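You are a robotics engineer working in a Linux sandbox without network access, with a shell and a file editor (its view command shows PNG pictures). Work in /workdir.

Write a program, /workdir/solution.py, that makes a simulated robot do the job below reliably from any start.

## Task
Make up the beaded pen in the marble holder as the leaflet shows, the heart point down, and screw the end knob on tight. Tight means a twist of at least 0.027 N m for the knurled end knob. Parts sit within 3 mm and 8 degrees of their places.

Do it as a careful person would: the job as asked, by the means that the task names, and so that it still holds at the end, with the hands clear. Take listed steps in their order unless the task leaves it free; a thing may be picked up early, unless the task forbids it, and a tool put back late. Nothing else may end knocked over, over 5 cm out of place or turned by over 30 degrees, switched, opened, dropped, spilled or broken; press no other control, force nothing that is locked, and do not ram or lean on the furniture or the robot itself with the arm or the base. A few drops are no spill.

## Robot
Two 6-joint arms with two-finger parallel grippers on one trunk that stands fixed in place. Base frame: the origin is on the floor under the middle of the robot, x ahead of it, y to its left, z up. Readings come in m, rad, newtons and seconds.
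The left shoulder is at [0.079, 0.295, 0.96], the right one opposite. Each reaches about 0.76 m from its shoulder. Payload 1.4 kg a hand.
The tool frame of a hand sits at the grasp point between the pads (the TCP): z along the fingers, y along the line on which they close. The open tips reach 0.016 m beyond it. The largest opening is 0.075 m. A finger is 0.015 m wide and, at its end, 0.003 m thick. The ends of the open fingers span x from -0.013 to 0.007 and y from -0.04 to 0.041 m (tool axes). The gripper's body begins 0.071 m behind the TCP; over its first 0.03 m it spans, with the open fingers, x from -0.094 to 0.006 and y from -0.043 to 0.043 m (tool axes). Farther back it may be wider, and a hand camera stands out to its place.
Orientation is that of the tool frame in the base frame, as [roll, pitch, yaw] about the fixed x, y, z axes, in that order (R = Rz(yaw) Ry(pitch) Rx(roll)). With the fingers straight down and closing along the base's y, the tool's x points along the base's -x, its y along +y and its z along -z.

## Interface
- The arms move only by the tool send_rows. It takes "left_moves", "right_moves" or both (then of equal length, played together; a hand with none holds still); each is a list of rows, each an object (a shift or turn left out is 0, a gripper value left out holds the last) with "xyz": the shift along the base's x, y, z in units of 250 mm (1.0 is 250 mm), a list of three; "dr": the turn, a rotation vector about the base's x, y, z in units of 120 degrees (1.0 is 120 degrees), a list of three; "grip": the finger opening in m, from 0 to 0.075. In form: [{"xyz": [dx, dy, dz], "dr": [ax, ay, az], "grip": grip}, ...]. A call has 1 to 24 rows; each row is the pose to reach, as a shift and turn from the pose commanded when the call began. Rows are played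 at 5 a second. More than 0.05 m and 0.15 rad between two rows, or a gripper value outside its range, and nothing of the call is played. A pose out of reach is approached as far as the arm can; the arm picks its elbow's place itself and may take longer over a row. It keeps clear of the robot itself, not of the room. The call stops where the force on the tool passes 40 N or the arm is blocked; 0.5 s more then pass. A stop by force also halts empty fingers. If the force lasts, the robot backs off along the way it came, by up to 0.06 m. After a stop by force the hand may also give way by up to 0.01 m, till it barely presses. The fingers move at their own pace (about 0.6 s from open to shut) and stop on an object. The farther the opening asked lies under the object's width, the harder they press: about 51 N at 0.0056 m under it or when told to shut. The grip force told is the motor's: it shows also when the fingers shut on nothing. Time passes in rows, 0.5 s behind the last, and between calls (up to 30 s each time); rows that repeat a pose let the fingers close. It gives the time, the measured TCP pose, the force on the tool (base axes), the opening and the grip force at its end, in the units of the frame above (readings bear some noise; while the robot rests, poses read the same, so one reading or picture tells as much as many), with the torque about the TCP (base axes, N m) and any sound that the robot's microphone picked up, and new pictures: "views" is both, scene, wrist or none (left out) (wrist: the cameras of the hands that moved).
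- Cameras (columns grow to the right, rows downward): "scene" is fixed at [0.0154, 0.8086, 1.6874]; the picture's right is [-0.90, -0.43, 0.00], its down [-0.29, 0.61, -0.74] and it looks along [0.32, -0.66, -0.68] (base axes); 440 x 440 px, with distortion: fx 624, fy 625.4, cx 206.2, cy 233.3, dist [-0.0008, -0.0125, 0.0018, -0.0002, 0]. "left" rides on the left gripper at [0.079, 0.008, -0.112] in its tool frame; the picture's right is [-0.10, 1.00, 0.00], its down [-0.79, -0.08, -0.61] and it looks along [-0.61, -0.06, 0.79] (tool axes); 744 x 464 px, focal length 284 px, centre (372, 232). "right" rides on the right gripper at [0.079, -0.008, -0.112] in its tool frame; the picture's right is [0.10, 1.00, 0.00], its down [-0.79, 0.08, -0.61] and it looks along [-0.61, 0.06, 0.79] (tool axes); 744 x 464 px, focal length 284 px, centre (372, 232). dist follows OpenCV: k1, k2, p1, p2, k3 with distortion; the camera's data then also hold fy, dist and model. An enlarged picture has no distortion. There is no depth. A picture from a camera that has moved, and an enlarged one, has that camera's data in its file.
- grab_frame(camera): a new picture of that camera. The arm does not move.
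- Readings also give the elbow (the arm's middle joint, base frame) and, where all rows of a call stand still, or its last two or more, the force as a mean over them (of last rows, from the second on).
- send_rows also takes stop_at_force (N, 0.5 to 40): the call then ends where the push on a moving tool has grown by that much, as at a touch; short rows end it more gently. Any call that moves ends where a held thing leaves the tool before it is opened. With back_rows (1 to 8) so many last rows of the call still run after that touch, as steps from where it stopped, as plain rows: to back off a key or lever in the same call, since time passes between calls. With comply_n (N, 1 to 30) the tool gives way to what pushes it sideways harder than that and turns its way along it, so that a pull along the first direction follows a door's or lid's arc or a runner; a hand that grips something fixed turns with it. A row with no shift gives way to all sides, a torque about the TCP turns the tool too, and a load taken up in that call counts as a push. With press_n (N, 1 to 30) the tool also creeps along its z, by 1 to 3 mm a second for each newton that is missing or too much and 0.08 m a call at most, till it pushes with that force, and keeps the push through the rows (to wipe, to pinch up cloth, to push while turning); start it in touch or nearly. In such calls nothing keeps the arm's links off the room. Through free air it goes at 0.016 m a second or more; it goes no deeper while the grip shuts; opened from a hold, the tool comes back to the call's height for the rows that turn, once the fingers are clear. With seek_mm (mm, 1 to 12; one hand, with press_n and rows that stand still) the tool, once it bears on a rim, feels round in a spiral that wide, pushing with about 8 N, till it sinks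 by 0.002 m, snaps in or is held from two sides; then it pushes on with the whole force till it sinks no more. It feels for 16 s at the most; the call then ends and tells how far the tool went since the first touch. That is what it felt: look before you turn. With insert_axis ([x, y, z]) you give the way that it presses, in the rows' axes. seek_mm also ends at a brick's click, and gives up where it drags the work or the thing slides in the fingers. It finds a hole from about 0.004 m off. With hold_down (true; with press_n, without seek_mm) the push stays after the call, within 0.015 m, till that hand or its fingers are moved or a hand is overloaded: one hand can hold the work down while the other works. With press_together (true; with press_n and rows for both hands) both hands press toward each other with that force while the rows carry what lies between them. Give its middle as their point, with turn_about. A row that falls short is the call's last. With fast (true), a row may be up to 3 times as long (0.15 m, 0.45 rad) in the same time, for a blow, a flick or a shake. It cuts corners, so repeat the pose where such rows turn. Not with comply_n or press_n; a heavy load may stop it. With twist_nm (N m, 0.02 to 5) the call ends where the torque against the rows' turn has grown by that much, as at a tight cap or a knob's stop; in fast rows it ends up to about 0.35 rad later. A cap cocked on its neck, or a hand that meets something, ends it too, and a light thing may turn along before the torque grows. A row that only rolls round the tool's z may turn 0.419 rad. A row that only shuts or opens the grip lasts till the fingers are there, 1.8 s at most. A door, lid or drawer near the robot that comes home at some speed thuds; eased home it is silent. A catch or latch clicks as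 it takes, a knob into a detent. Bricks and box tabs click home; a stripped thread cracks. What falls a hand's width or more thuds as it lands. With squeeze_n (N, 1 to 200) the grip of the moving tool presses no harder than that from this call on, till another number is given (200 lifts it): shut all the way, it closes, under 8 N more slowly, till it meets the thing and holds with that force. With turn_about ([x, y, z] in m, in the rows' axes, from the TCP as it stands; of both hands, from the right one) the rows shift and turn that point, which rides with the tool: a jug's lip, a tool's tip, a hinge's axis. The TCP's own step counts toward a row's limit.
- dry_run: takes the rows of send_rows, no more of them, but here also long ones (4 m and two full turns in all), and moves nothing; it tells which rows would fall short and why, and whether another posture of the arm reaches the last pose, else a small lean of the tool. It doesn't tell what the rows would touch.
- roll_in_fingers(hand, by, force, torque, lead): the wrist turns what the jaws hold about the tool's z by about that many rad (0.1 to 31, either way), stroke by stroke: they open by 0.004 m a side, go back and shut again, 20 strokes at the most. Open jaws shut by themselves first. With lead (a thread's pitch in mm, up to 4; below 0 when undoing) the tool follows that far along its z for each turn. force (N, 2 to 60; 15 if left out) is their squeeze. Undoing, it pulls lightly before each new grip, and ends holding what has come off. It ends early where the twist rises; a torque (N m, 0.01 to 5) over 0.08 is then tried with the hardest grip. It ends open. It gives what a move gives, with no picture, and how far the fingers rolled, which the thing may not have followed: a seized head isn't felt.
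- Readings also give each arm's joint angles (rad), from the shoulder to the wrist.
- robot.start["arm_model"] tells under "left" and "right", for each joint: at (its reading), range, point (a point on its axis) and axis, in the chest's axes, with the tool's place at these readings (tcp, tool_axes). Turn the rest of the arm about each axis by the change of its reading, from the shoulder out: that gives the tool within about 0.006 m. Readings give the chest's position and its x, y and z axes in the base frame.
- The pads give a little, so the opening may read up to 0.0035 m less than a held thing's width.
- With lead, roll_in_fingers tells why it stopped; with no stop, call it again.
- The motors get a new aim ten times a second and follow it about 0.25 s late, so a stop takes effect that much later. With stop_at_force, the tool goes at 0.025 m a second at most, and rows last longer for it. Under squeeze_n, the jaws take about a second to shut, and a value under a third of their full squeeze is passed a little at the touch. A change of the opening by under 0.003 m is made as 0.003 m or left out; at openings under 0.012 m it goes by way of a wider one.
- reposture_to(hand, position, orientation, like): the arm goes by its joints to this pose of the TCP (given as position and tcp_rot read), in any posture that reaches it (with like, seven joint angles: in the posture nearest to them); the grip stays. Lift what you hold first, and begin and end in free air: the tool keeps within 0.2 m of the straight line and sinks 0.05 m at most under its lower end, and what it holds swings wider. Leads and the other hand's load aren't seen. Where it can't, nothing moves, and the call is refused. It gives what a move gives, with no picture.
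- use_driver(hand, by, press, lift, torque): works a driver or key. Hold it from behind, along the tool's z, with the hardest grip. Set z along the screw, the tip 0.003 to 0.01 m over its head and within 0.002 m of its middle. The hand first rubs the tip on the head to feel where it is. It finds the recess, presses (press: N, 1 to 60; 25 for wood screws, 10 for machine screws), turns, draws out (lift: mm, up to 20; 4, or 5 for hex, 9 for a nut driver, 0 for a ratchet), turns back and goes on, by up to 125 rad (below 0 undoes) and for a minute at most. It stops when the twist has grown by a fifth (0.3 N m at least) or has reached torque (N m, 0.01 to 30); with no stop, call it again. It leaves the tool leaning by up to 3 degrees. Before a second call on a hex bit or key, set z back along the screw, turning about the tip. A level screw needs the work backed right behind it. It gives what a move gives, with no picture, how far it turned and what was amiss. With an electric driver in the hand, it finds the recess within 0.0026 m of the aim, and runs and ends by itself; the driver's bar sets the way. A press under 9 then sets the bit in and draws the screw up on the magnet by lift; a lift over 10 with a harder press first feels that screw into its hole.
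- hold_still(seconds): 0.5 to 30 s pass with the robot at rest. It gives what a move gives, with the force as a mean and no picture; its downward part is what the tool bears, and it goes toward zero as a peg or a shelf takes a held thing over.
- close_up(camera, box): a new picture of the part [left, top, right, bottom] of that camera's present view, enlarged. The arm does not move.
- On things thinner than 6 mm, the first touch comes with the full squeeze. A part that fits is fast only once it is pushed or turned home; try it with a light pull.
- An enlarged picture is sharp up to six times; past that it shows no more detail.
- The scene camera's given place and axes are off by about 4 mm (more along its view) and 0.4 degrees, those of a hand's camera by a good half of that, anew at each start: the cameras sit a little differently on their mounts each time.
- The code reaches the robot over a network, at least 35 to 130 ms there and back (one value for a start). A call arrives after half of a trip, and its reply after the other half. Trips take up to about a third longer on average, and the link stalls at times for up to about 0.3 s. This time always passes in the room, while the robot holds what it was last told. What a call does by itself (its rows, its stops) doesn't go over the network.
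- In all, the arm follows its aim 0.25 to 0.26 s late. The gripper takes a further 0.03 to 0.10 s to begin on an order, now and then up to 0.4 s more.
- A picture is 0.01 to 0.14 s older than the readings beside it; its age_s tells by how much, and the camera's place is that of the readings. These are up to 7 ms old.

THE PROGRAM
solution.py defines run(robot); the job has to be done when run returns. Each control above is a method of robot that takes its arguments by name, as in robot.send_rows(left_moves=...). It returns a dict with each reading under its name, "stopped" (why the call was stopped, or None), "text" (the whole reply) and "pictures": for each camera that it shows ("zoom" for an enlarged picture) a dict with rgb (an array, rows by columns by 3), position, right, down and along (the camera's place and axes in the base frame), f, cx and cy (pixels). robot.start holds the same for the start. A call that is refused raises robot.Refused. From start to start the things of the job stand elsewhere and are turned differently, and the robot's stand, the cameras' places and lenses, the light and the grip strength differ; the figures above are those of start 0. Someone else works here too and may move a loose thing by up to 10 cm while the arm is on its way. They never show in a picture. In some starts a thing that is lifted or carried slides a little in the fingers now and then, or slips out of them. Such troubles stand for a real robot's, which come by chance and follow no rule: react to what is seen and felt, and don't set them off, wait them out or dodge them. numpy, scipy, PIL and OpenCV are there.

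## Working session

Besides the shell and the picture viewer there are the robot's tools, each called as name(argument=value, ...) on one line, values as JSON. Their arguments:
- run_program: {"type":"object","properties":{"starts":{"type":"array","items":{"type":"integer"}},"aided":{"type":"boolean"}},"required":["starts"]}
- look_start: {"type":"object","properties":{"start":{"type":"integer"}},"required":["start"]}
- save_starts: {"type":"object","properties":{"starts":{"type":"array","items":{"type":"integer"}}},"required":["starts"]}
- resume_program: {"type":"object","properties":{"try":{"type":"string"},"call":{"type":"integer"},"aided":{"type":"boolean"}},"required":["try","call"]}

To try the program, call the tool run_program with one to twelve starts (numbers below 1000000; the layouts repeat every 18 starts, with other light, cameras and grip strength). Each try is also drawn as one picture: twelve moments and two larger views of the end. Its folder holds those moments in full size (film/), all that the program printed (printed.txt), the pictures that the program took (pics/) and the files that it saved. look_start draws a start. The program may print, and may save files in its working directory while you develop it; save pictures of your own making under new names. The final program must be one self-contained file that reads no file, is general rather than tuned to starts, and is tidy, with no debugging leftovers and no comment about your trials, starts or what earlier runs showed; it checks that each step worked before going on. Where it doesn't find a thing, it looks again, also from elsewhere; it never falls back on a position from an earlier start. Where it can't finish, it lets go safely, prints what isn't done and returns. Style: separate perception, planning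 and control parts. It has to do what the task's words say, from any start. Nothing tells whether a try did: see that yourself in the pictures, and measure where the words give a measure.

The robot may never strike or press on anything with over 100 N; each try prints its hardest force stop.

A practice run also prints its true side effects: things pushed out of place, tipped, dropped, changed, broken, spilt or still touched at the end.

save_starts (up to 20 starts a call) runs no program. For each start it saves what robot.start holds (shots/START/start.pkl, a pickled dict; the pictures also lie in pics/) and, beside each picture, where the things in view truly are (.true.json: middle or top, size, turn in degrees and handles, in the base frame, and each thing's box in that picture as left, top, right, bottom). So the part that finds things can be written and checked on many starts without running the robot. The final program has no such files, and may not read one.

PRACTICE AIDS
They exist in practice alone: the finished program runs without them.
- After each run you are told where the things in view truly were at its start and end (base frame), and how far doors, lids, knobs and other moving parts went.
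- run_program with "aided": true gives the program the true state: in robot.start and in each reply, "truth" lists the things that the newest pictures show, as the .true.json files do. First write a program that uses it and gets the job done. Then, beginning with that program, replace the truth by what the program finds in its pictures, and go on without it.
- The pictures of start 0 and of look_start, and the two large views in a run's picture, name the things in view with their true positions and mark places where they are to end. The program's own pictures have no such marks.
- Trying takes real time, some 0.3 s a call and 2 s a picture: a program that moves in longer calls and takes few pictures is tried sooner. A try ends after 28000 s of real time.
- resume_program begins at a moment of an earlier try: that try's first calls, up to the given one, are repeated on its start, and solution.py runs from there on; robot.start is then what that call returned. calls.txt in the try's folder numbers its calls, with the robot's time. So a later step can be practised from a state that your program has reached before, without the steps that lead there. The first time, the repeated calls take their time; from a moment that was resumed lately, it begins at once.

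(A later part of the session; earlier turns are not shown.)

```bash
cd /workdir; cat src/60_job.py
```

```text
# =============================================================================
# The job
# =============================================================================

ORDER = (BARREL,) + BEADS + (KNOB,)
MOST_SETBACKS = 14
TOUCH = 0.004       # by which the fingertips are aimed below the table, to be sure to get down round a low part


class Job:
    """The leaflet's steps. After any setback the table is mapped anew and the work goes on from what is seen."""

    def __init__(self, robot):
        self.crew = Crew(robot)
        self.placed = 0             # so many parts of ORDER are seen to be in place
        self.unconfirmed = False    # the next one has been let go, and may be in place too
        self.tight = False
        self.attempts = 0           # to deliver the part in hand
        self.views = {}             # the pictures by which each loose part was identified

    @property
    def scene(self):
        return self.crew.scene

    @property
    def beads_on(self):
        return int(np.clip(self.placed - 1, 0, len(BEADS)))

    def run(self):
        for _ in range(MOST_SETBACKS):
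            try:
                self.crew.withdraw()
                self.take_stock()
                while self.placed < len(ORDER):
                    self.deliver(self.fetch(ORDER[self.placed]))
                self.tighten()
                self.crew.withdraw()
                print("The pen is made up and its knob is tight.")
                return
            except (Setback, self.crew.arms[0].robot.Refused) as setback:
                print("Setback:", setback)
        self.give_up()

    def give_up(self):
        steps = [self.crew.withdraw] + [functools.partial(self.put_down, arm) for arm in self.crew.arms if arm.load]
        for step in steps + [self.crew.withdraw]:
            try:
                step()
            except (Setback, self.crew.arms[0].robot.Refused) as setback:
                print("Setback:", setback)
        missing = [f"the {kind.name} is not in place" for kind in ORDER[self.placed:]]
        print("Not done:", "; ".join(missing + ["the knob is not tight"] * (not self.tight)) or "the hands are not clear")

    # ---- Knowing where things are

    def take_stock(self):
        """Map the table, and find the socket or the pen exactly."""
        self.crew.survey(with_pen=self.placed > 0 or self.unconfirmed)
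        scene = self.scene
        if scene.pen:
            views = self.crew.inspect([scene.pen.at(-0.03), scene.pen.at(ROD_TOP + KNOB.height)], 0.015, scene.pen)
            self.read_pen(views, slack=0.0005)
            return
        socket = locate_socket(self.crew.inspect(scene.holder, 0.02), scene.holder)
        if socket is None:
            raise Setback("the holder's socket does not show")
        scene.holder, scene.socket_yaw = socket
        self.placed, self.unconfirmed = 0, False
        scene.soundings.append(scene.holder - HOLDER_HEIGHT * UP)
        self.clear_holder()

    def read_pen(self, views, slack):
        """Locate the pen, and count the part that was last let go if it shows in its place."""
        scene, kind = self.scene, ORDER[min(self.placed, len(ORDER) - 1)]
        scene.pen, views = locate_pen(views, scene.pen, self.beads_on, slack=slack)
        scene.holder = scene.pen.at(MOUTH_LEVEL)
        if self.unconfirmed:
            seat = seat_of(kind, self.beads_on)
            height = seat if kind is BARREL else height_on_pen(views, scene.pen, kind, seat)
            self.unconfirmed = False
            if height is None or abs(height - seat) > 0.004:
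                return False
            self.placed += 1
        return True

    def examine(self, sighting):
        """Look closely at a sighting, and put what is found there in its place."""
        scene = self.scene
        points = [sighting.at(-0.1), sighting.at(0.1)] if sighting.kind is BARREL else sighting.p
        views = self.crew.inspect(points, 0.022)
        part = identify(views, sighting)
        scene.parts.remove(sighting)
        if part is None or any(other.identified and norm(other.p - part.p) < 0.008 for other in scene.parts):
            return
        scene.parts = [other for other in scene.parts if other.identified or part.block.aside(other.p) > 0.004] + [part]
        self.views[part] = views
        if part.kind is not BARREL and not scene.support(part):
            scene.soundings.append(np.r_[part.p[:2], part.foot])

    def find(self, kind):
        while True:
            for part in self.scene.parts:
                if part.identified and part.kind is kind:
                    return part
            sightings = [part for part in self.scene.parts if not part.identified and part.kind.colour == kind.colour]
            if not sightings:
                raise Setback(f"the {kind.name} is not to be seen")
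            self.examine(sightings[0])

    # ---- Taking parts up and setting them down

    def clear_holder(self):
        """Move those parts away from the holder that could hardly be taken once the pen stands in it."""
        def near_holder():
            return [part for part in self.scene.parts
                    if part.kind is not BARREL and norm((part.p - self.scene.holder)[:2]) < 0.11]

        if any(arm.load for arm in self.crew.arms):
            return
        while sightings := [part for part in near_holder() if not part.identified]:
            self.examine(sightings[0])
        for part in near_holder():
            way = plan_clearing(self.crew.planners, self.scene, part)
            if way:
                self.put_down(self.pick(way[0], part), way[1])

    def fetch(self, kind):
        """Get a part into one hand in such a way that it can go to its place. Returns that arm."""
        for arm in self.crew.arms:
            if arm.load and arm.load.kind is kind and self.attempts < 2:
                return arm
            if arm.load:
                self.put_down(arm)
        for detours in range(3):
            part = self.find(kind)
            grasp, spot = FetchPlan(self.crew.planners, self.scene, self.beads_on).best(part, may_detour=not detours)
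            arm = self.pick(grasp, part)
            if spot is None:
                return arm
            self.put_down(arm, spot)
        raise Setback(f"the {kind.name} cannot be held in a useful way")

    def pick(self, grasp, part):
        arm, kind = self.crew.arms[self.crew.planners.index(grasp.planner)], part.kind
        self.crew.park(arm.partner)
        arm.open(grasp.opening)
        p, R = grasp.tool_pose(part)
        self.crew.travel(arm, p + STANDOFF * UP, R)
        arm.settle(p + 0.022 * UP, R, tolerance=0.002)
        found = relocate(self.views[part] + [arm.zoom(part.points, 0.012)], part)
        if found is None or norm(found.p - part.p) > 0.005:
            raise Setback(f"the {kind.name} is not where it lay")
        p, R = grasp.tool_pose(found)
        arm.settle(p + 0.012 * UP, R, tolerance=0.001)
        on_table = kind is not BARREL and (p + fingertips(grasp.opening) @ R.T)[:, 2].min() < found.foot + 0.002
        arm.move(p - TOUCH * on_table * UP, R, step=0.004, free=False)
        if not on_table:
            arm.settle(p, R, tolerance=0.0012, tries=2)
        arm.shut(kind.squeeze)
        self.scene.parts.remove(part)
        arm.load, self.attempts = grasp.load_at(found, arm.pose[0], arm.opening), 0
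        arm.shift(STANDOFF * UP, step=0.01, free=False)
        return arm

    def put_down(self, arm, pose=None):
        """Set the load down on the table at this tool pose, or at any free spot."""
        self.crew.park(arm.partner)
        if pose is None:
            ways = plan_put_downs(arm.planner, self.scene, arm.load, arm.partner.planner.parked_obstacle)
            if not ways:
                raise Setback(f"there is no room to set the {arm.load.kind.name} down")
            pose = ways[0][1]
        p, R = pose
        self.crew.travel(arm, p + STANDOFF * UP, R)
        arm.settle(p + 0.01 * UP, R, tolerance=0.001)
        p = p + (self.scene.table_at(p) - 0.001 - arm.load.part(p, R).foot) * UP
        arm.move(p, R, step=0.003, free=False)
        part = arm.load.part(*arm.pose)
        self.scene.parts.append(part.as_sighting())
        arm.open(arm.load.width + 0.010)
        arm.shift(STANDOFF * UP, step=0.01, free=False)

    # ---- Putting parts on

    def deliver(self, worker):
        """Bring the worker's load to its place, let go, and see that it is there."""
        kind, self.attempts = worker.load.kind, self.attempts + 1
        self.crew.park(worker.partner)
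        cost, turn = plan_delivery(worker.planner, self.scene, worker.load, self.beads_on,
                                   worker.partner.planner.parked_obstacle)
        if np.isinf(cost):
            raise Setback(f"the {kind.name} cannot be brought to its place as it is held")
        target, travel = target_of(self.scene, kind, self.beads_on)
        self.crew.travel(worker, *self.pose_over(worker, turn, HOVER + 0.02))
        self.post_watcher(worker, target, self.pose_over(worker, spin(-FIRST_TURN * (kind is KNOB)) @ turn, -travel))
        if kind is BARREL:
            self.insert_barrel(worker, turn)
        elif kind is KNOB:
            self.start_knob(worker, turn)
        else:
            self.thread_bead(worker, turn)
        self.let_go(worker)
        self.scene.pen = self.scene.pen or standing_pen(self.scene.holder)
        if not self.read_pen(self.watch(worker), slack=[0.0001, 0.002]):
            self.unconfirmed = True
            raise Setback(f"the {kind.name} does not show on the pen")
        self.crew.rise(worker)

    def let_go(self, worker):
        self.unconfirmed = True
        worker.open(worker.load.width + 0.02)
        worker.shift(0.025 * UP, step=0.008, free=False)

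    def post_watcher(self, worker, target, lowest):
        """Find a place from which the idle hand's camera makes out both the load and its target."""
        setback = Setback(f"the {worker.partner.side} camera cannot get a view of the work")
        for _ in self.crew.watch_posts(worker, target, lowest):
            try:
                self.measure(worker)
                return
            except Setback as failure:
                setback = failure
        raise setback

    def pose_over(self, worker, turn, gap):
        """The tool pose that holds the load's lower end that far over the rod's end or the socket."""
        kind = worker.load.kind
        lean = np.eye(3) if kind is BARREL else turn_onto(UP, self.scene.pen.axis)
        target = target_of(self.scene, kind, self.beads_on)[0]
        return worker.load.tool_pose(target + (gap + kind.height / 2) * lean[:, 2], lean @ turn)

    def watch(self, worker):
        """Pictures of the work by the working hand and by the watching one."""
        pen = self.scene.pen
        points = [pen.at(-0.005), pen.at(ROD_TOP + 0.005)] if pen else [self.scene.holder]
        if worker.load:
            points.append(worker.load.part(*worker.pose).at(COLLAR_TOP))
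        return [arm.zoom(points, 0.012) for arm in (worker, worker.partner)]

    def measure(self, worker):
        """Locate the load and its target. Returns where the load's lower end is from the target, across and along."""
        scene, load = self.scene, worker.load
        part, views = locate_load(self.watch(worker), load)
        p, R = worker.pose
        load.offset, load.turn = (part.p - p) @ R, R.T @ part.R
        if load.kind is BARREL:
            if part.foot > scene.holder[2] + 0.007:
                scene.holder = relocate_socket(views, scene.holder)
            offset = part.at(-ROD_TOP) - scene.holder
        else:
            scene.pen = locate_pen(views, scene.pen, self.beads_on, part)[0]
            offset = (part.at(-load.kind.height / 2) - scene.pen.at(ROD_TOP)) @ scene.pen.R
        return norm(offset[:2]), offset[2]

    def insert_barrel(self, worker, turn):
        for _ in range(5):
            worker.settle(*self.pose_over(worker, turn, HOVER), tolerance=0.0012, tries=2)
            if self.measure(worker)[0] < 0.002:
                break
        else:
            raise Setback("the barrel cannot be lined up")
        for twist in np.radians([0, 8, -8, 16, -16, 24, -24]):
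            worker.move(*self.pose_over(worker, spin(twist) @ turn, -INSERTION), step=0.004,
                        pivot=worker.load.offset, free=False)
            if self.measure(worker)[1] < 0.005 - INSERTION:
                return
        raise Setback("the barrel does not go into the socket")

    def line_up(self, worker, turn):
        """Hover the load so that the shoulder alone will bring it onto the rod. Returns how far over the rod it is."""
        load, standing, joints = worker.load, self.scene.pen, None
        for attempt in range(10):
            if joints is None:
                joints, reached = worker.model.joints_for(*self.pose_over(worker, turn, 0.0), worker.joints)
                if not reached:
                    break
                joints = worker.raised(joints, HOVER)
            worker.swing_to(joints)
            along = self.measure(worker)[1]
            part, pen = load.part(*worker.pose), self.scene.pen
            if along < 0.003 and pen.p[2] > standing.p[2] + 0.005:
                worker.dip(pen.p[2] - standing.p[2])
                self.let_go(worker)
                raise Setback(f"the {load.kind.name} sticks on the rod")
            miss, joints = worker.landing(part.at(-load.kind.height / 2), pen.at(ROD_TOP))
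            askew = angle_between(part.axis, pen.axis) > np.radians(3.5) or norm(joints - worker.joints) > 0.025
            if askew or not 0.4 * HOVER < along < 1.7 * HOVER:
                joints = None
            elif miss < 0.0008 + 0.00008 * attempt:
                return along
        raise Setback(f"the {load.kind.name} cannot be lined up")

    def thread_bead(self, worker, turn):
        load = worker.load
        for _ in range(4):
            worker.dip(self.line_up(worker, turn) + 0.008)
            across, along = self.measure(worker)
            if across < 0.002 and along > -0.004:
                worker.dip(0.006)
                across, along = self.measure(worker)
            if across < 0.003 and along < -0.004:
                travel = target_of(self.scene, load.kind, self.beads_on)[1] - load.overhang
                worker.move(*self.pose_over(worker, turn, -travel), step=0.005, free=False)
                return
            worker.dip(along - HOVER)
        raise Setback(f"the {load.kind.name} does not go onto the rod")

    def start_knob(self, worker, turn):
        """Set the knob on the rod and give it a first turn. Once the thread holds, a light pull lifts the pen."""
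        for _ in range(4):
            worker.dip(self.line_up(worker, turn) + 0.004)
            standing, turned = self.scene.pen, spin(-FIRST_TURN) @ turn
            try:
                worker.move(*self.pose_over(worker, turned, -0.002), pivot=worker.load.offset, free=False)
                worker.dip(-0.010)
                holds = self.measure(worker)[1] < 0.002 and self.scene.pen.p[2] > standing.p[2] + 0.003
            except Setback:
                holds = worker.load is not None         # lifting it further might draw the pen out of the holder
                if not holds:
                    raise
            if holds:
                self.scene.pen = standing
                worker.move(*self.pose_over(worker, turned, -0.001), step=0.003, free=False)
                return
        raise Setback("the knob does not go onto the rod")

    def tighten(self):
        if not self.tight:
            self.placed, self.unconfirmed = len(ORDER) - 1, True        # after a setback the knob is looked for again
            Screwing(self.crew).run()
            self.placed, self.unconfirmed, self.tight = len(ORDER), False, True


def run(robot):
    Job(robot).run()
```

```bash
cd /workdir; cat src/50_control.py src/55_crew.py src/57_screw.py
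```

```text
# =============================================================================
# Control
# =============================================================================

ROW_SHIFT, ROW_TURN, ROWS_PER_CALL = 0.25, np.radians(120), 24
SHOULDER, WRIST = 1, [3, 4]     # the joint that lifts the whole arm, and the two that bend the wrist


class JointLag:
    """Running estimate of how far each joint trails its aim: a droop, and friction against the motion."""

    def __init__(self):
        self.state = np.column_stack([np.zeros(6), np.array([3.0, 10.0, 8.0, 4.5, 5.5, 6.0]) * 1e-3])
        self.doubt = np.array([np.diag([0.005, 0.3 * friction]) ** 2 for friction in self.friction])

    @property
    def droop(self):
        return self.state[:, 0]

    @property
    def friction(self):
        return self.state[:, 1]

    def learn(self, directions, lags, travel):
        """One Kalman step from a move through free air."""
        self.doubt += np.diag([0.0007 + 0.012 * min(travel, 0.6), 0.0002 + 0.003 * min(travel, 0.6)]) ** 2
        for j in np.flatnonzero(directions):
            slope = np.array([1.0, directions[j]])
            gain = self.doubt[j] @ slope / (slope @ self.doubt[j] @ slope + 0.001 ** 2)
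            self.state[j] += gain * np.clip(lags[j] - slope @ self.state[j], -0.015, 0.015)
            self.doubt[j] -= np.outer(gain, slope @ self.doubt[j])
        self.state[:] = np.clip(self.state, [-0.04, 0.001], [0.04, 0.025])


class Arm:
    """Moves one arm to true poses, making up for the friction and the play in its joints."""

    PLAY = np.array([2.5, 0.5, 0.0, 0.5, 1.8, 0.7]) * 1e-3      # rad by which a link trails its motor

    def __init__(self, robot, side):
        self.robot, self.side = robot, side
        self.model = ArmModel(robot.start, side)
        self.planner = Planner(self.model)
        self.joints = self.model.chain.rest.copy()
        self.read(robot.start)
        self.aim = self.motors.copy()
        self.lag = JointLag()
        self.partner = self.load = None

    def read(self, reply):
        """Take in the readings; the tool's pose refines the coarsely given joint angles."""
        q = np.array(reply[self.side + "_joint angles"])[MOVING_JOINTS]
        p, R, jacobian = self.model.chain.jacobian(q)
        turned = Rotation.from_euler("xyz", reply[self.side + "_tcp_rot"]).as_matrix()
        slopes = np.vstack([np.eye(6), 6 * jacobian[:3], jacobian[3:]])
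        misses = np.r_[np.zeros(6), 6 * (reply[self.side + "_position"] - p), rotvec(turned @ R.T)]
        self.motors = q + np.linalg.lstsq(slopes, misses, rcond=None)[0]
        self.joints = np.clip(self.joints, self.motors - self.PLAY, self.motors + self.PLAY)
        self.opening = reply[self.side + "_grip_width"]

    @property
    def pose(self):
        return self.model.pose(self.joints)

    def rows_for(self, aims):
        """Rows that lead the commanded pose through the joint aims."""
        from_p, from_R = self.model.chain.pose(self.aim)
        return [{"xyz": ((p - from_p) / ROW_SHIFT).tolist(), "dr": (rotvec(R @ from_R.T) / ROW_TURN).tolist()}
                for p, R in zip(*self.model.chain.pose(aims))]

    def subdivided(self, aims):
        """The aims, with more in between where a row would be too long."""
        path = np.vstack([self.aim, aims])
        p, R = self.model.chain.pose(path)
        counts = np.maximum(norm(np.diff(p, axis=0)) / 0.043, norm(rotvec(R[1:] @ np.swapaxes(R[:-1], 1, 2))) / 0.135)
        return np.vstack([np.linspace(a, b, 2 + int(count))[1:] for a, b, count in zip(path, path[1:], counts)])

    def send(self, aims, grip=None, **options):
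        """Play joint aims, one a row. Tells whether the twist that was asked for ended the move."""
        aims = self.subdivided(aims)
        for first in range(0, len(aims), ROWS_PER_CALL):
            batch = aims[first:first + ROWS_PER_CALL]
            rows = self.rows_for(batch)
            if grip is not None:
                rows[0]["grip"] = float(grip)
            reply = self.robot.send_rows(**{self.side + "_moves": rows}, **options)
            self.read(reply)
            self.partner.read(reply)
            fell_short = "out of reach" in reply["text"]
            self.aim = self.motors + fell_short * self.lag.droop if reply["stopped"] or fell_short else batch[-1]
            if self.load and self.opening < 0.5 * self.load.width:
                kind, self.load = self.load.kind, None
                raise Setback(f"the {kind.name} has slipped out of the fingers")
            if "torque grew" in (reply["stopped"] or ""):
                return True
            if reply["stopped"] or fell_short:
                raise Setback(f"the {self.side} arm did not get through: {reply['stopped'] or 'out of reach'}")
        return False

    def follow(self, path, free=True, **options):
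        """Run through joint vectors, leading each joint by its friction, and come to rest gently and without strain.

        A move through free air also teaches how much the arm droops here.
        """
        lead, aims, at = np.zeros(6), [self.aim], self.joints
        for q in path:
            moving = np.abs(q - at) > 0.0008
            lead, at = np.where(moving, np.sign(q - at), lead), np.where(moving, q, at)
            aims.append(np.where(lead, q + self.lag.droop + lead * (self.lag.friction + self.PLAY), self.aim))
        last, before = aims[-1], self.motors
        creep = last - np.outer(0.6 ** np.arange(6), np.clip(last - aims[-2], -0.012, 0.012)) * 0.6
        twisted = self.send([*aims[1:-1], *creep, last, last - 0.7 * lead * self.lag.friction], **options)
        if free:
            self.lag.learn(lead, last - self.motors, np.abs(self.motors - before).max())
        return twisted

    def slopes(self, point, joints=None):
        """How each joint shifts a point that rides with the tool."""
        _, _, points, axes = self.model.forward(self.joints if joints is None else joints)
        return np.cross(axes, point - points)

    def raised(self, joints, by):
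        """The posture with the tool higher by that much, through the shoulder alone."""
        return joints + np.eye(6)[SHOULDER] * by / self.slopes(self.model.pose(joints)[0], joints)[SHOULDER, 2]

    def landing(self, point, target):
        """By how much a point of the tool would miss the target if the shoulder sank, and a wrist that would mend it."""
        slopes, joints = self.slopes(point), self.joints.copy()
        miss = norm(point + slopes[SHOULDER] * (target - point)[2] / slopes[SHOULDER, 2] - target)
        joints[WRIST] += np.linalg.solve(slopes[WRIST + [SHOULDER]].T, target - point)[:2]
        return miss, joints

    def dip(self, by):
        """Lower the tool slowly by the shoulder alone, so that the other joints' friction plays no part."""
        self.follow(np.linspace(self.joints, self.raised(self.joints, -by), 2 + int(abs(by) / 0.002))[1:], free=False)

    def swing_to(self, target):
        """Run the joints straight to a posture, easing in and out."""
        p, R = self.model.pose(np.linspace(self.joints, target, 12))
        length = norm(np.diff(p, axis=0)).max() * 11
        angle = norm(rotvec(R[1:] @ np.swapaxes(R[:-1], 1, 2))).max() * 11
        count = int(np.ceil(max(length / 0.035, angle / 0.11, 1e-3)))
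        shares = np.r_[0.4, np.ones(count - 1), 0.45, 0.15] if count > 2 else np.ones(count)
        self.follow(self.joints + (np.cumsum(shares) / shares.sum())[:, None] * (target - self.joints))

    def move(self, p, R, step=0.02, pivot=(0, 0, 0), **options):
        """Carry the tool to a pose, with the pivot (a point in its frame) going straight."""
        at, turned = self.pose
        start, end, swing = at + turned @ pivot, p + R @ pivot, rotvec(R @ turned.T)
        count = int(np.ceil(max(norm(end - start) / step, norm(swing) / 0.1, 1e-3)))
        shares = np.arange(1, count + 1)[:, None] / count
        turns = rot(shares * swing) @ turned
        path, reached = self.model.joints_for(start + shares * (end - start) - turns @ pivot, turns, self.joints)
        if not reached.all():
            raise Setback(f"the {self.side} arm cannot reach there")
        return self.follow(path, **options)

    def settle(self, p, R, tolerance=0.0007, tries=4):
        """Go to a pose through free air, and correct what it is missed by."""
        for _ in range(tries):
            at, turned = self.pose
            if norm(at - p) < tolerance and norm(rotvec(turned @ R.T)) < 0.015:
                break
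            self.move(p, R)

    def shift(self, by, **options):
        p, R = self.pose
        self.move(p + by, R, **options)

    def open(self, opening):
        """Set the fingers apart, which lets go of any load."""
        self.load = None
        if abs(opening - self.opening) > 0.002:
            self.send([self.aim] * 4, grip=min(opening, FULL_OPENING))

    def shut(self, squeeze):
        """Close the fingers till they rest on something or on each other."""
        self.send([self.aim] * 7, grip=0.0, squeeze_n=squeeze)
        for _ in range(4):
            before = self.opening
            self.send([self.aim] * 2)
            if before - self.opening < 0.0004:
                break

    def view(self, picture=None):
        return View(self.model, self.joints, self.opening, picture, (*self.partner.pose, self.partner.opening))

    def look(self):
        """A whole picture of the hand's camera."""
        return self.view(self.robot.grab_frame(camera=self.side)["pictures"][self.side])

    def zoom(self, points, margin=0.0):
        """An enlarged picture that takes in the given points, with a margin in metres around them."""
        whole = self.view()
        points = np.atleast_2d(points)
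        pixels = whole.project(points)
        extent = np.ptp(pixels, axis=0) + 2 * margin * whole.f / max(whole.depth(points).min(), 0.05)
        size = whole.size * np.clip(np.max(extent / whole.size), 1 / 6, 1)
        corner = np.clip((pixels.min(0) + pixels.max(0) - size) / 2, 0, whole.size - size)
        box = np.round(np.r_[corner, corner + size]).astype(int).tolist()
        return self.view(self.robot.close_up(camera=self.side, box=box)["pictures"]["zoom"])
class Crew:
    """Both arms, as they move and look about among the things on the table."""

    ABOVE_ALL = 0.86        # a floor to keep to while the table is unknown
    ABOVE_PEN = 0.985       # the lowest survey height once the pen may stand anywhere

    def __init__(self, robot):
        self.arms = left, right = Arm(robot, "left"), Arm(robot, "right")
        left.partner, right.partner = right, left
        self.scene = self.walls = None
        self.surveys = 0
        self.random = np.random.default_rng(0)

    @property
    def planners(self):
        return [arm.planner for arm in self.arms]

    def things(self):
        known = self.scene.obstacles() + [ground(self.scene.table)] if self.scene else [ground(self.ABOVE_ALL)]
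        return known + SURROUNDINGS

    def obstacles(self, arm):
        other = arm.partner
        return self.things() + [other.planner.as_obstacle(other.joints, other.opening, other.load)]

    def try_travel(self, arm, goal):
        """Bring an arm to a posture, round all that is in the way. Tells whether there was a route."""
        route = arm.planner.route(arm.joints, goal, self.obstacles(arm), arm.opening, arm.load)
        for joints in route or ():
            arm.swing_to(joints)
        return route is not None

    def travel(self, arm, p, R):
        goal, reached = arm.model.joints_for(p, R)
        if not (reached and self.try_travel(arm, goal)):
            raise Setback(f"the {arm.side} arm finds no way to its work")

    def park(self, arm):
        if np.abs(arm.joints - arm.planner.parked).max() > 0.05 and not self.try_travel(arm, arm.planner.parked):
            raise Setback(f"the {arm.side} arm finds no way back")

    def rise(self, arm):
        """Lift a hand straight up till it and its load are clear of everything, or as far as it reaches."""
        p, R = arm.pose
        heights = np.arange(0.0, 0.17, 0.01)
        joints, reached = arm.model.joints_for(p + heights[:, None] * UP, R, arm.joints)
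        done = (arm.planner.gap(joints, self.things(), arm.opening, arm.load) > 0.01) | ~np.r_[reached[1:], False]
        if not done[0]:
            arm.shift(heights[done.argmax()] * UP, step=0.012, free=False)

    def withdraw(self):
        """Take both hands out of the work, the nearer to its parking place first."""
        for arm in self.arms:
            if not arm.load and arm.opening < 0.02:
                arm.open(arm.opening + 0.010)
            self.rise(arm)
        for arm in sorted(self.arms, key=lambda arm: norm(arm.joints - arm.planner.parked)):
            self.park(arm)

    def survey(self, with_pen):
        """Map the table afresh; the first pictures also calibrate the arms. Later surveys look from other places."""
        views, self.surveys = [], self.surveys + 1
        for arm in self.arms:
            if not arm.load:
                arm.open(FULL_OPENING)
            stray = self.random.uniform(-1, 1) * (self.surveys > 1)
            for joints in arm.planner.survey_postures(self.ABOVE_PEN if with_pen else 0.0, stray):
                if self.try_travel(arm, joints):
                    views.append(arm.look())
            self.park(arm)
        if self.walls is None:
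            self.calibrate(views)
        earlier = self.scene
        self.scene = read_scene(views, self.walls, earlier and earlier.table, with_pen)
        self.scene.soundings = earlier.soundings if earlier else []

    def calibrate(self, views):
        matches = match_features(views)
        if len(matches) < 8 or calibrate([arm.model for arm in self.arms], views, matches) > 1.0:
            raise Setback("the pictures do not fit together")
        self.walls = find_leaflets(triangulate_features(views, matches))
        for arm in self.arms:
            arm.planner = Planner(arm.model)

    def inspect(self, points, margin, subject=None):
        """Enlarged pictures of a place from two sides, by one arm."""
        target = np.mean(np.atleast_2d(points), 0)
        screens = self.scene.obstacles(without=self.scene.parts + [subject])
        for arm in sorted(self.arms, key=lambda arm: norm(arm.planner.base - target) + 0.2 * bool(arm.load)):
            self.park(arm.partner)
            views = []
            while len(views) < 2:
                options = arm.planner.viewpoints(target, arm.joints, [view.place for view in views],
                                                 self.obstacles(arm), screens, arm.opening, arm.load)
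                if self.surveys > 1:
                    options = list(self.random.permutation(options[:10]))
                if not any(self.try_travel(arm, joints) for joints in options[:6]):
                    break
                views.append(arm.zoom(points, margin))
            else:
                return views
        raise Setback("no camera can get a close look")

    def watch_posts(self, worker, target, lowest):
        """Set the idle hand's camera to watch from the side, at one place after another.

        lowest is the deepest pose that the worker will take.
        """
        watcher = worker.partner
        sweep = np.array([worker.joints, worker.model.joints_for(*lowest, worker.joints)[0]])
        busy = worker.planner.as_obstacle(sweep, worker.opening, worker.load)
        screens = self.scene.obstacles(without=self.scene.parts + [self.scene.pen])
        view = View(worker.model, sweep.mean(0), worker.opening)
        options = watcher.planner.watchpoints(target, worker.load.part(view.tcp, view.tool), view, watcher.joints,
                                              self.things() + [busy], screens)
        return (joints for joints in options[:5] if self.try_travel(watcher, joints))
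class Screwing:
    """Turns the knob home in strokes, with the hand swinging round the pen."""

    SQUEEZE, FIRM_SQUEEZE = 16, 22      # N; harder pads would wring the barrel round in its socket
    TIGHT, FIRM = 0.03, 0.04            # N m
    SEATED = 0.0175                     # at most, between the middles of the knob and the last bead
    MOST_TURN = np.radians(3600)
    OPENING = 0.03

    def __init__(self, crew):
        self.crew, self.scene = crew, crew.scene
        plans = [(*plan_strokes(arm.planner, self.scene, arm.partner.planner.parked_obstacle), arm) for arm in crew.arms]
        cost, turns, self.pad, self.arm = min(plans, key=lambda plan: plan[0])
        if np.isinf(cost):
            raise Setback("no hand can swing round the knob")
        self.first, self.last = turns[0], turns[-1]
        self.height = seat_of(KNOB, len(BEADS))

    def pose(self, R, lift=0.0):
        """The tool pose with the pads about the knob."""
        return self.scene.pen.at(self.height + KNOB.grips[0][2]) + lift * UP - R @ self.pad, R

    def look(self, lift=0.0):
        """Locate the pen from both ends of the swing. Tells whether the knob is down on the beads."""
        scene, views = self.scene, []
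        for R in (self.last, self.first):
            self.arm.move(*self.pose(R, lift), pivot=self.pad)
            views.append(self.arm.zoom([scene.pen.at(-0.02), scene.pen.at(self.height)], 0.014))
        scene.pen, views = locate_pen(views, scene.pen, len(BEADS), Part(KNOB, scene.pen.at(self.height)), slack=0.0003)
        scene.holder = scene.pen.at(MOUTH_LEVEL)
        knob = height_on_pen(views, scene.pen, KNOB, self.height)
        bead = height_on_pen(views, scene.pen, BEADS[-1], seat_of(BEADS[-1], len(BEADS) - 1))
        if knob is None or bead is None:
            raise Setback("the knob does not show over the beads")
        self.height = knob
        return knob - bead < self.SEATED

    def stroke(self, R, squeeze, **options):
        """Take the knob, swing to that rotation while setting the pen upright, and let go. Tells whether it resisted."""
        arm = self.arm
        arm.move(*self.pose(self.first), pivot=self.pad)
        arm.settle(*self.pose(self.first), tolerance=0.0012, tries=2)
        arm.shut(squeeze)
        if not 0.010 < arm.opening < 0.0155:
            raise Setback("the fingers have missed the knob")
        self.scene.pen = standing_pen(self.scene.holder)
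        resisted = arm.move(*self.pose(R), pivot=self.pad, free=False, **options)
        arm.open(self.OPENING)
        return resisted

    def run(self):
        self.crew.park(self.arm.partner)
        self.arm.open(self.OPENING)
        self.crew.travel(self.arm, *self.pose(self.last, STANDOFF))
        self.look(0.03)
        self.turn_home()
        self.set_upright()

    def turn_home(self):
        """Go on till the knob is seen to be down and has stood the twist twice running; then pull it up firmly."""
        stood = 0
        for count in range(1, int(self.MOST_TURN / norm(rotvec(self.last @ self.first.T)))):
            stood = stood + 1 if self.stroke(self.last, self.SQUEEZE, twist_nm=self.TIGHT) else 0
            if (stood >= 2 or count % 7 == 0) and self.look() and stood >= 2:
                self.stroke(self.last, self.FIRM_SQUEEZE, twist_nm=self.FIRM)
                return
        raise Setback("the knob does not come tight")

    def set_upright(self):
        for _ in range(4):
            self.look()
            if angle_between(self.scene.pen.axis, UP) < np.radians(0.9):
                return
            self.stroke(self.first, KNOB.squeeze)
```

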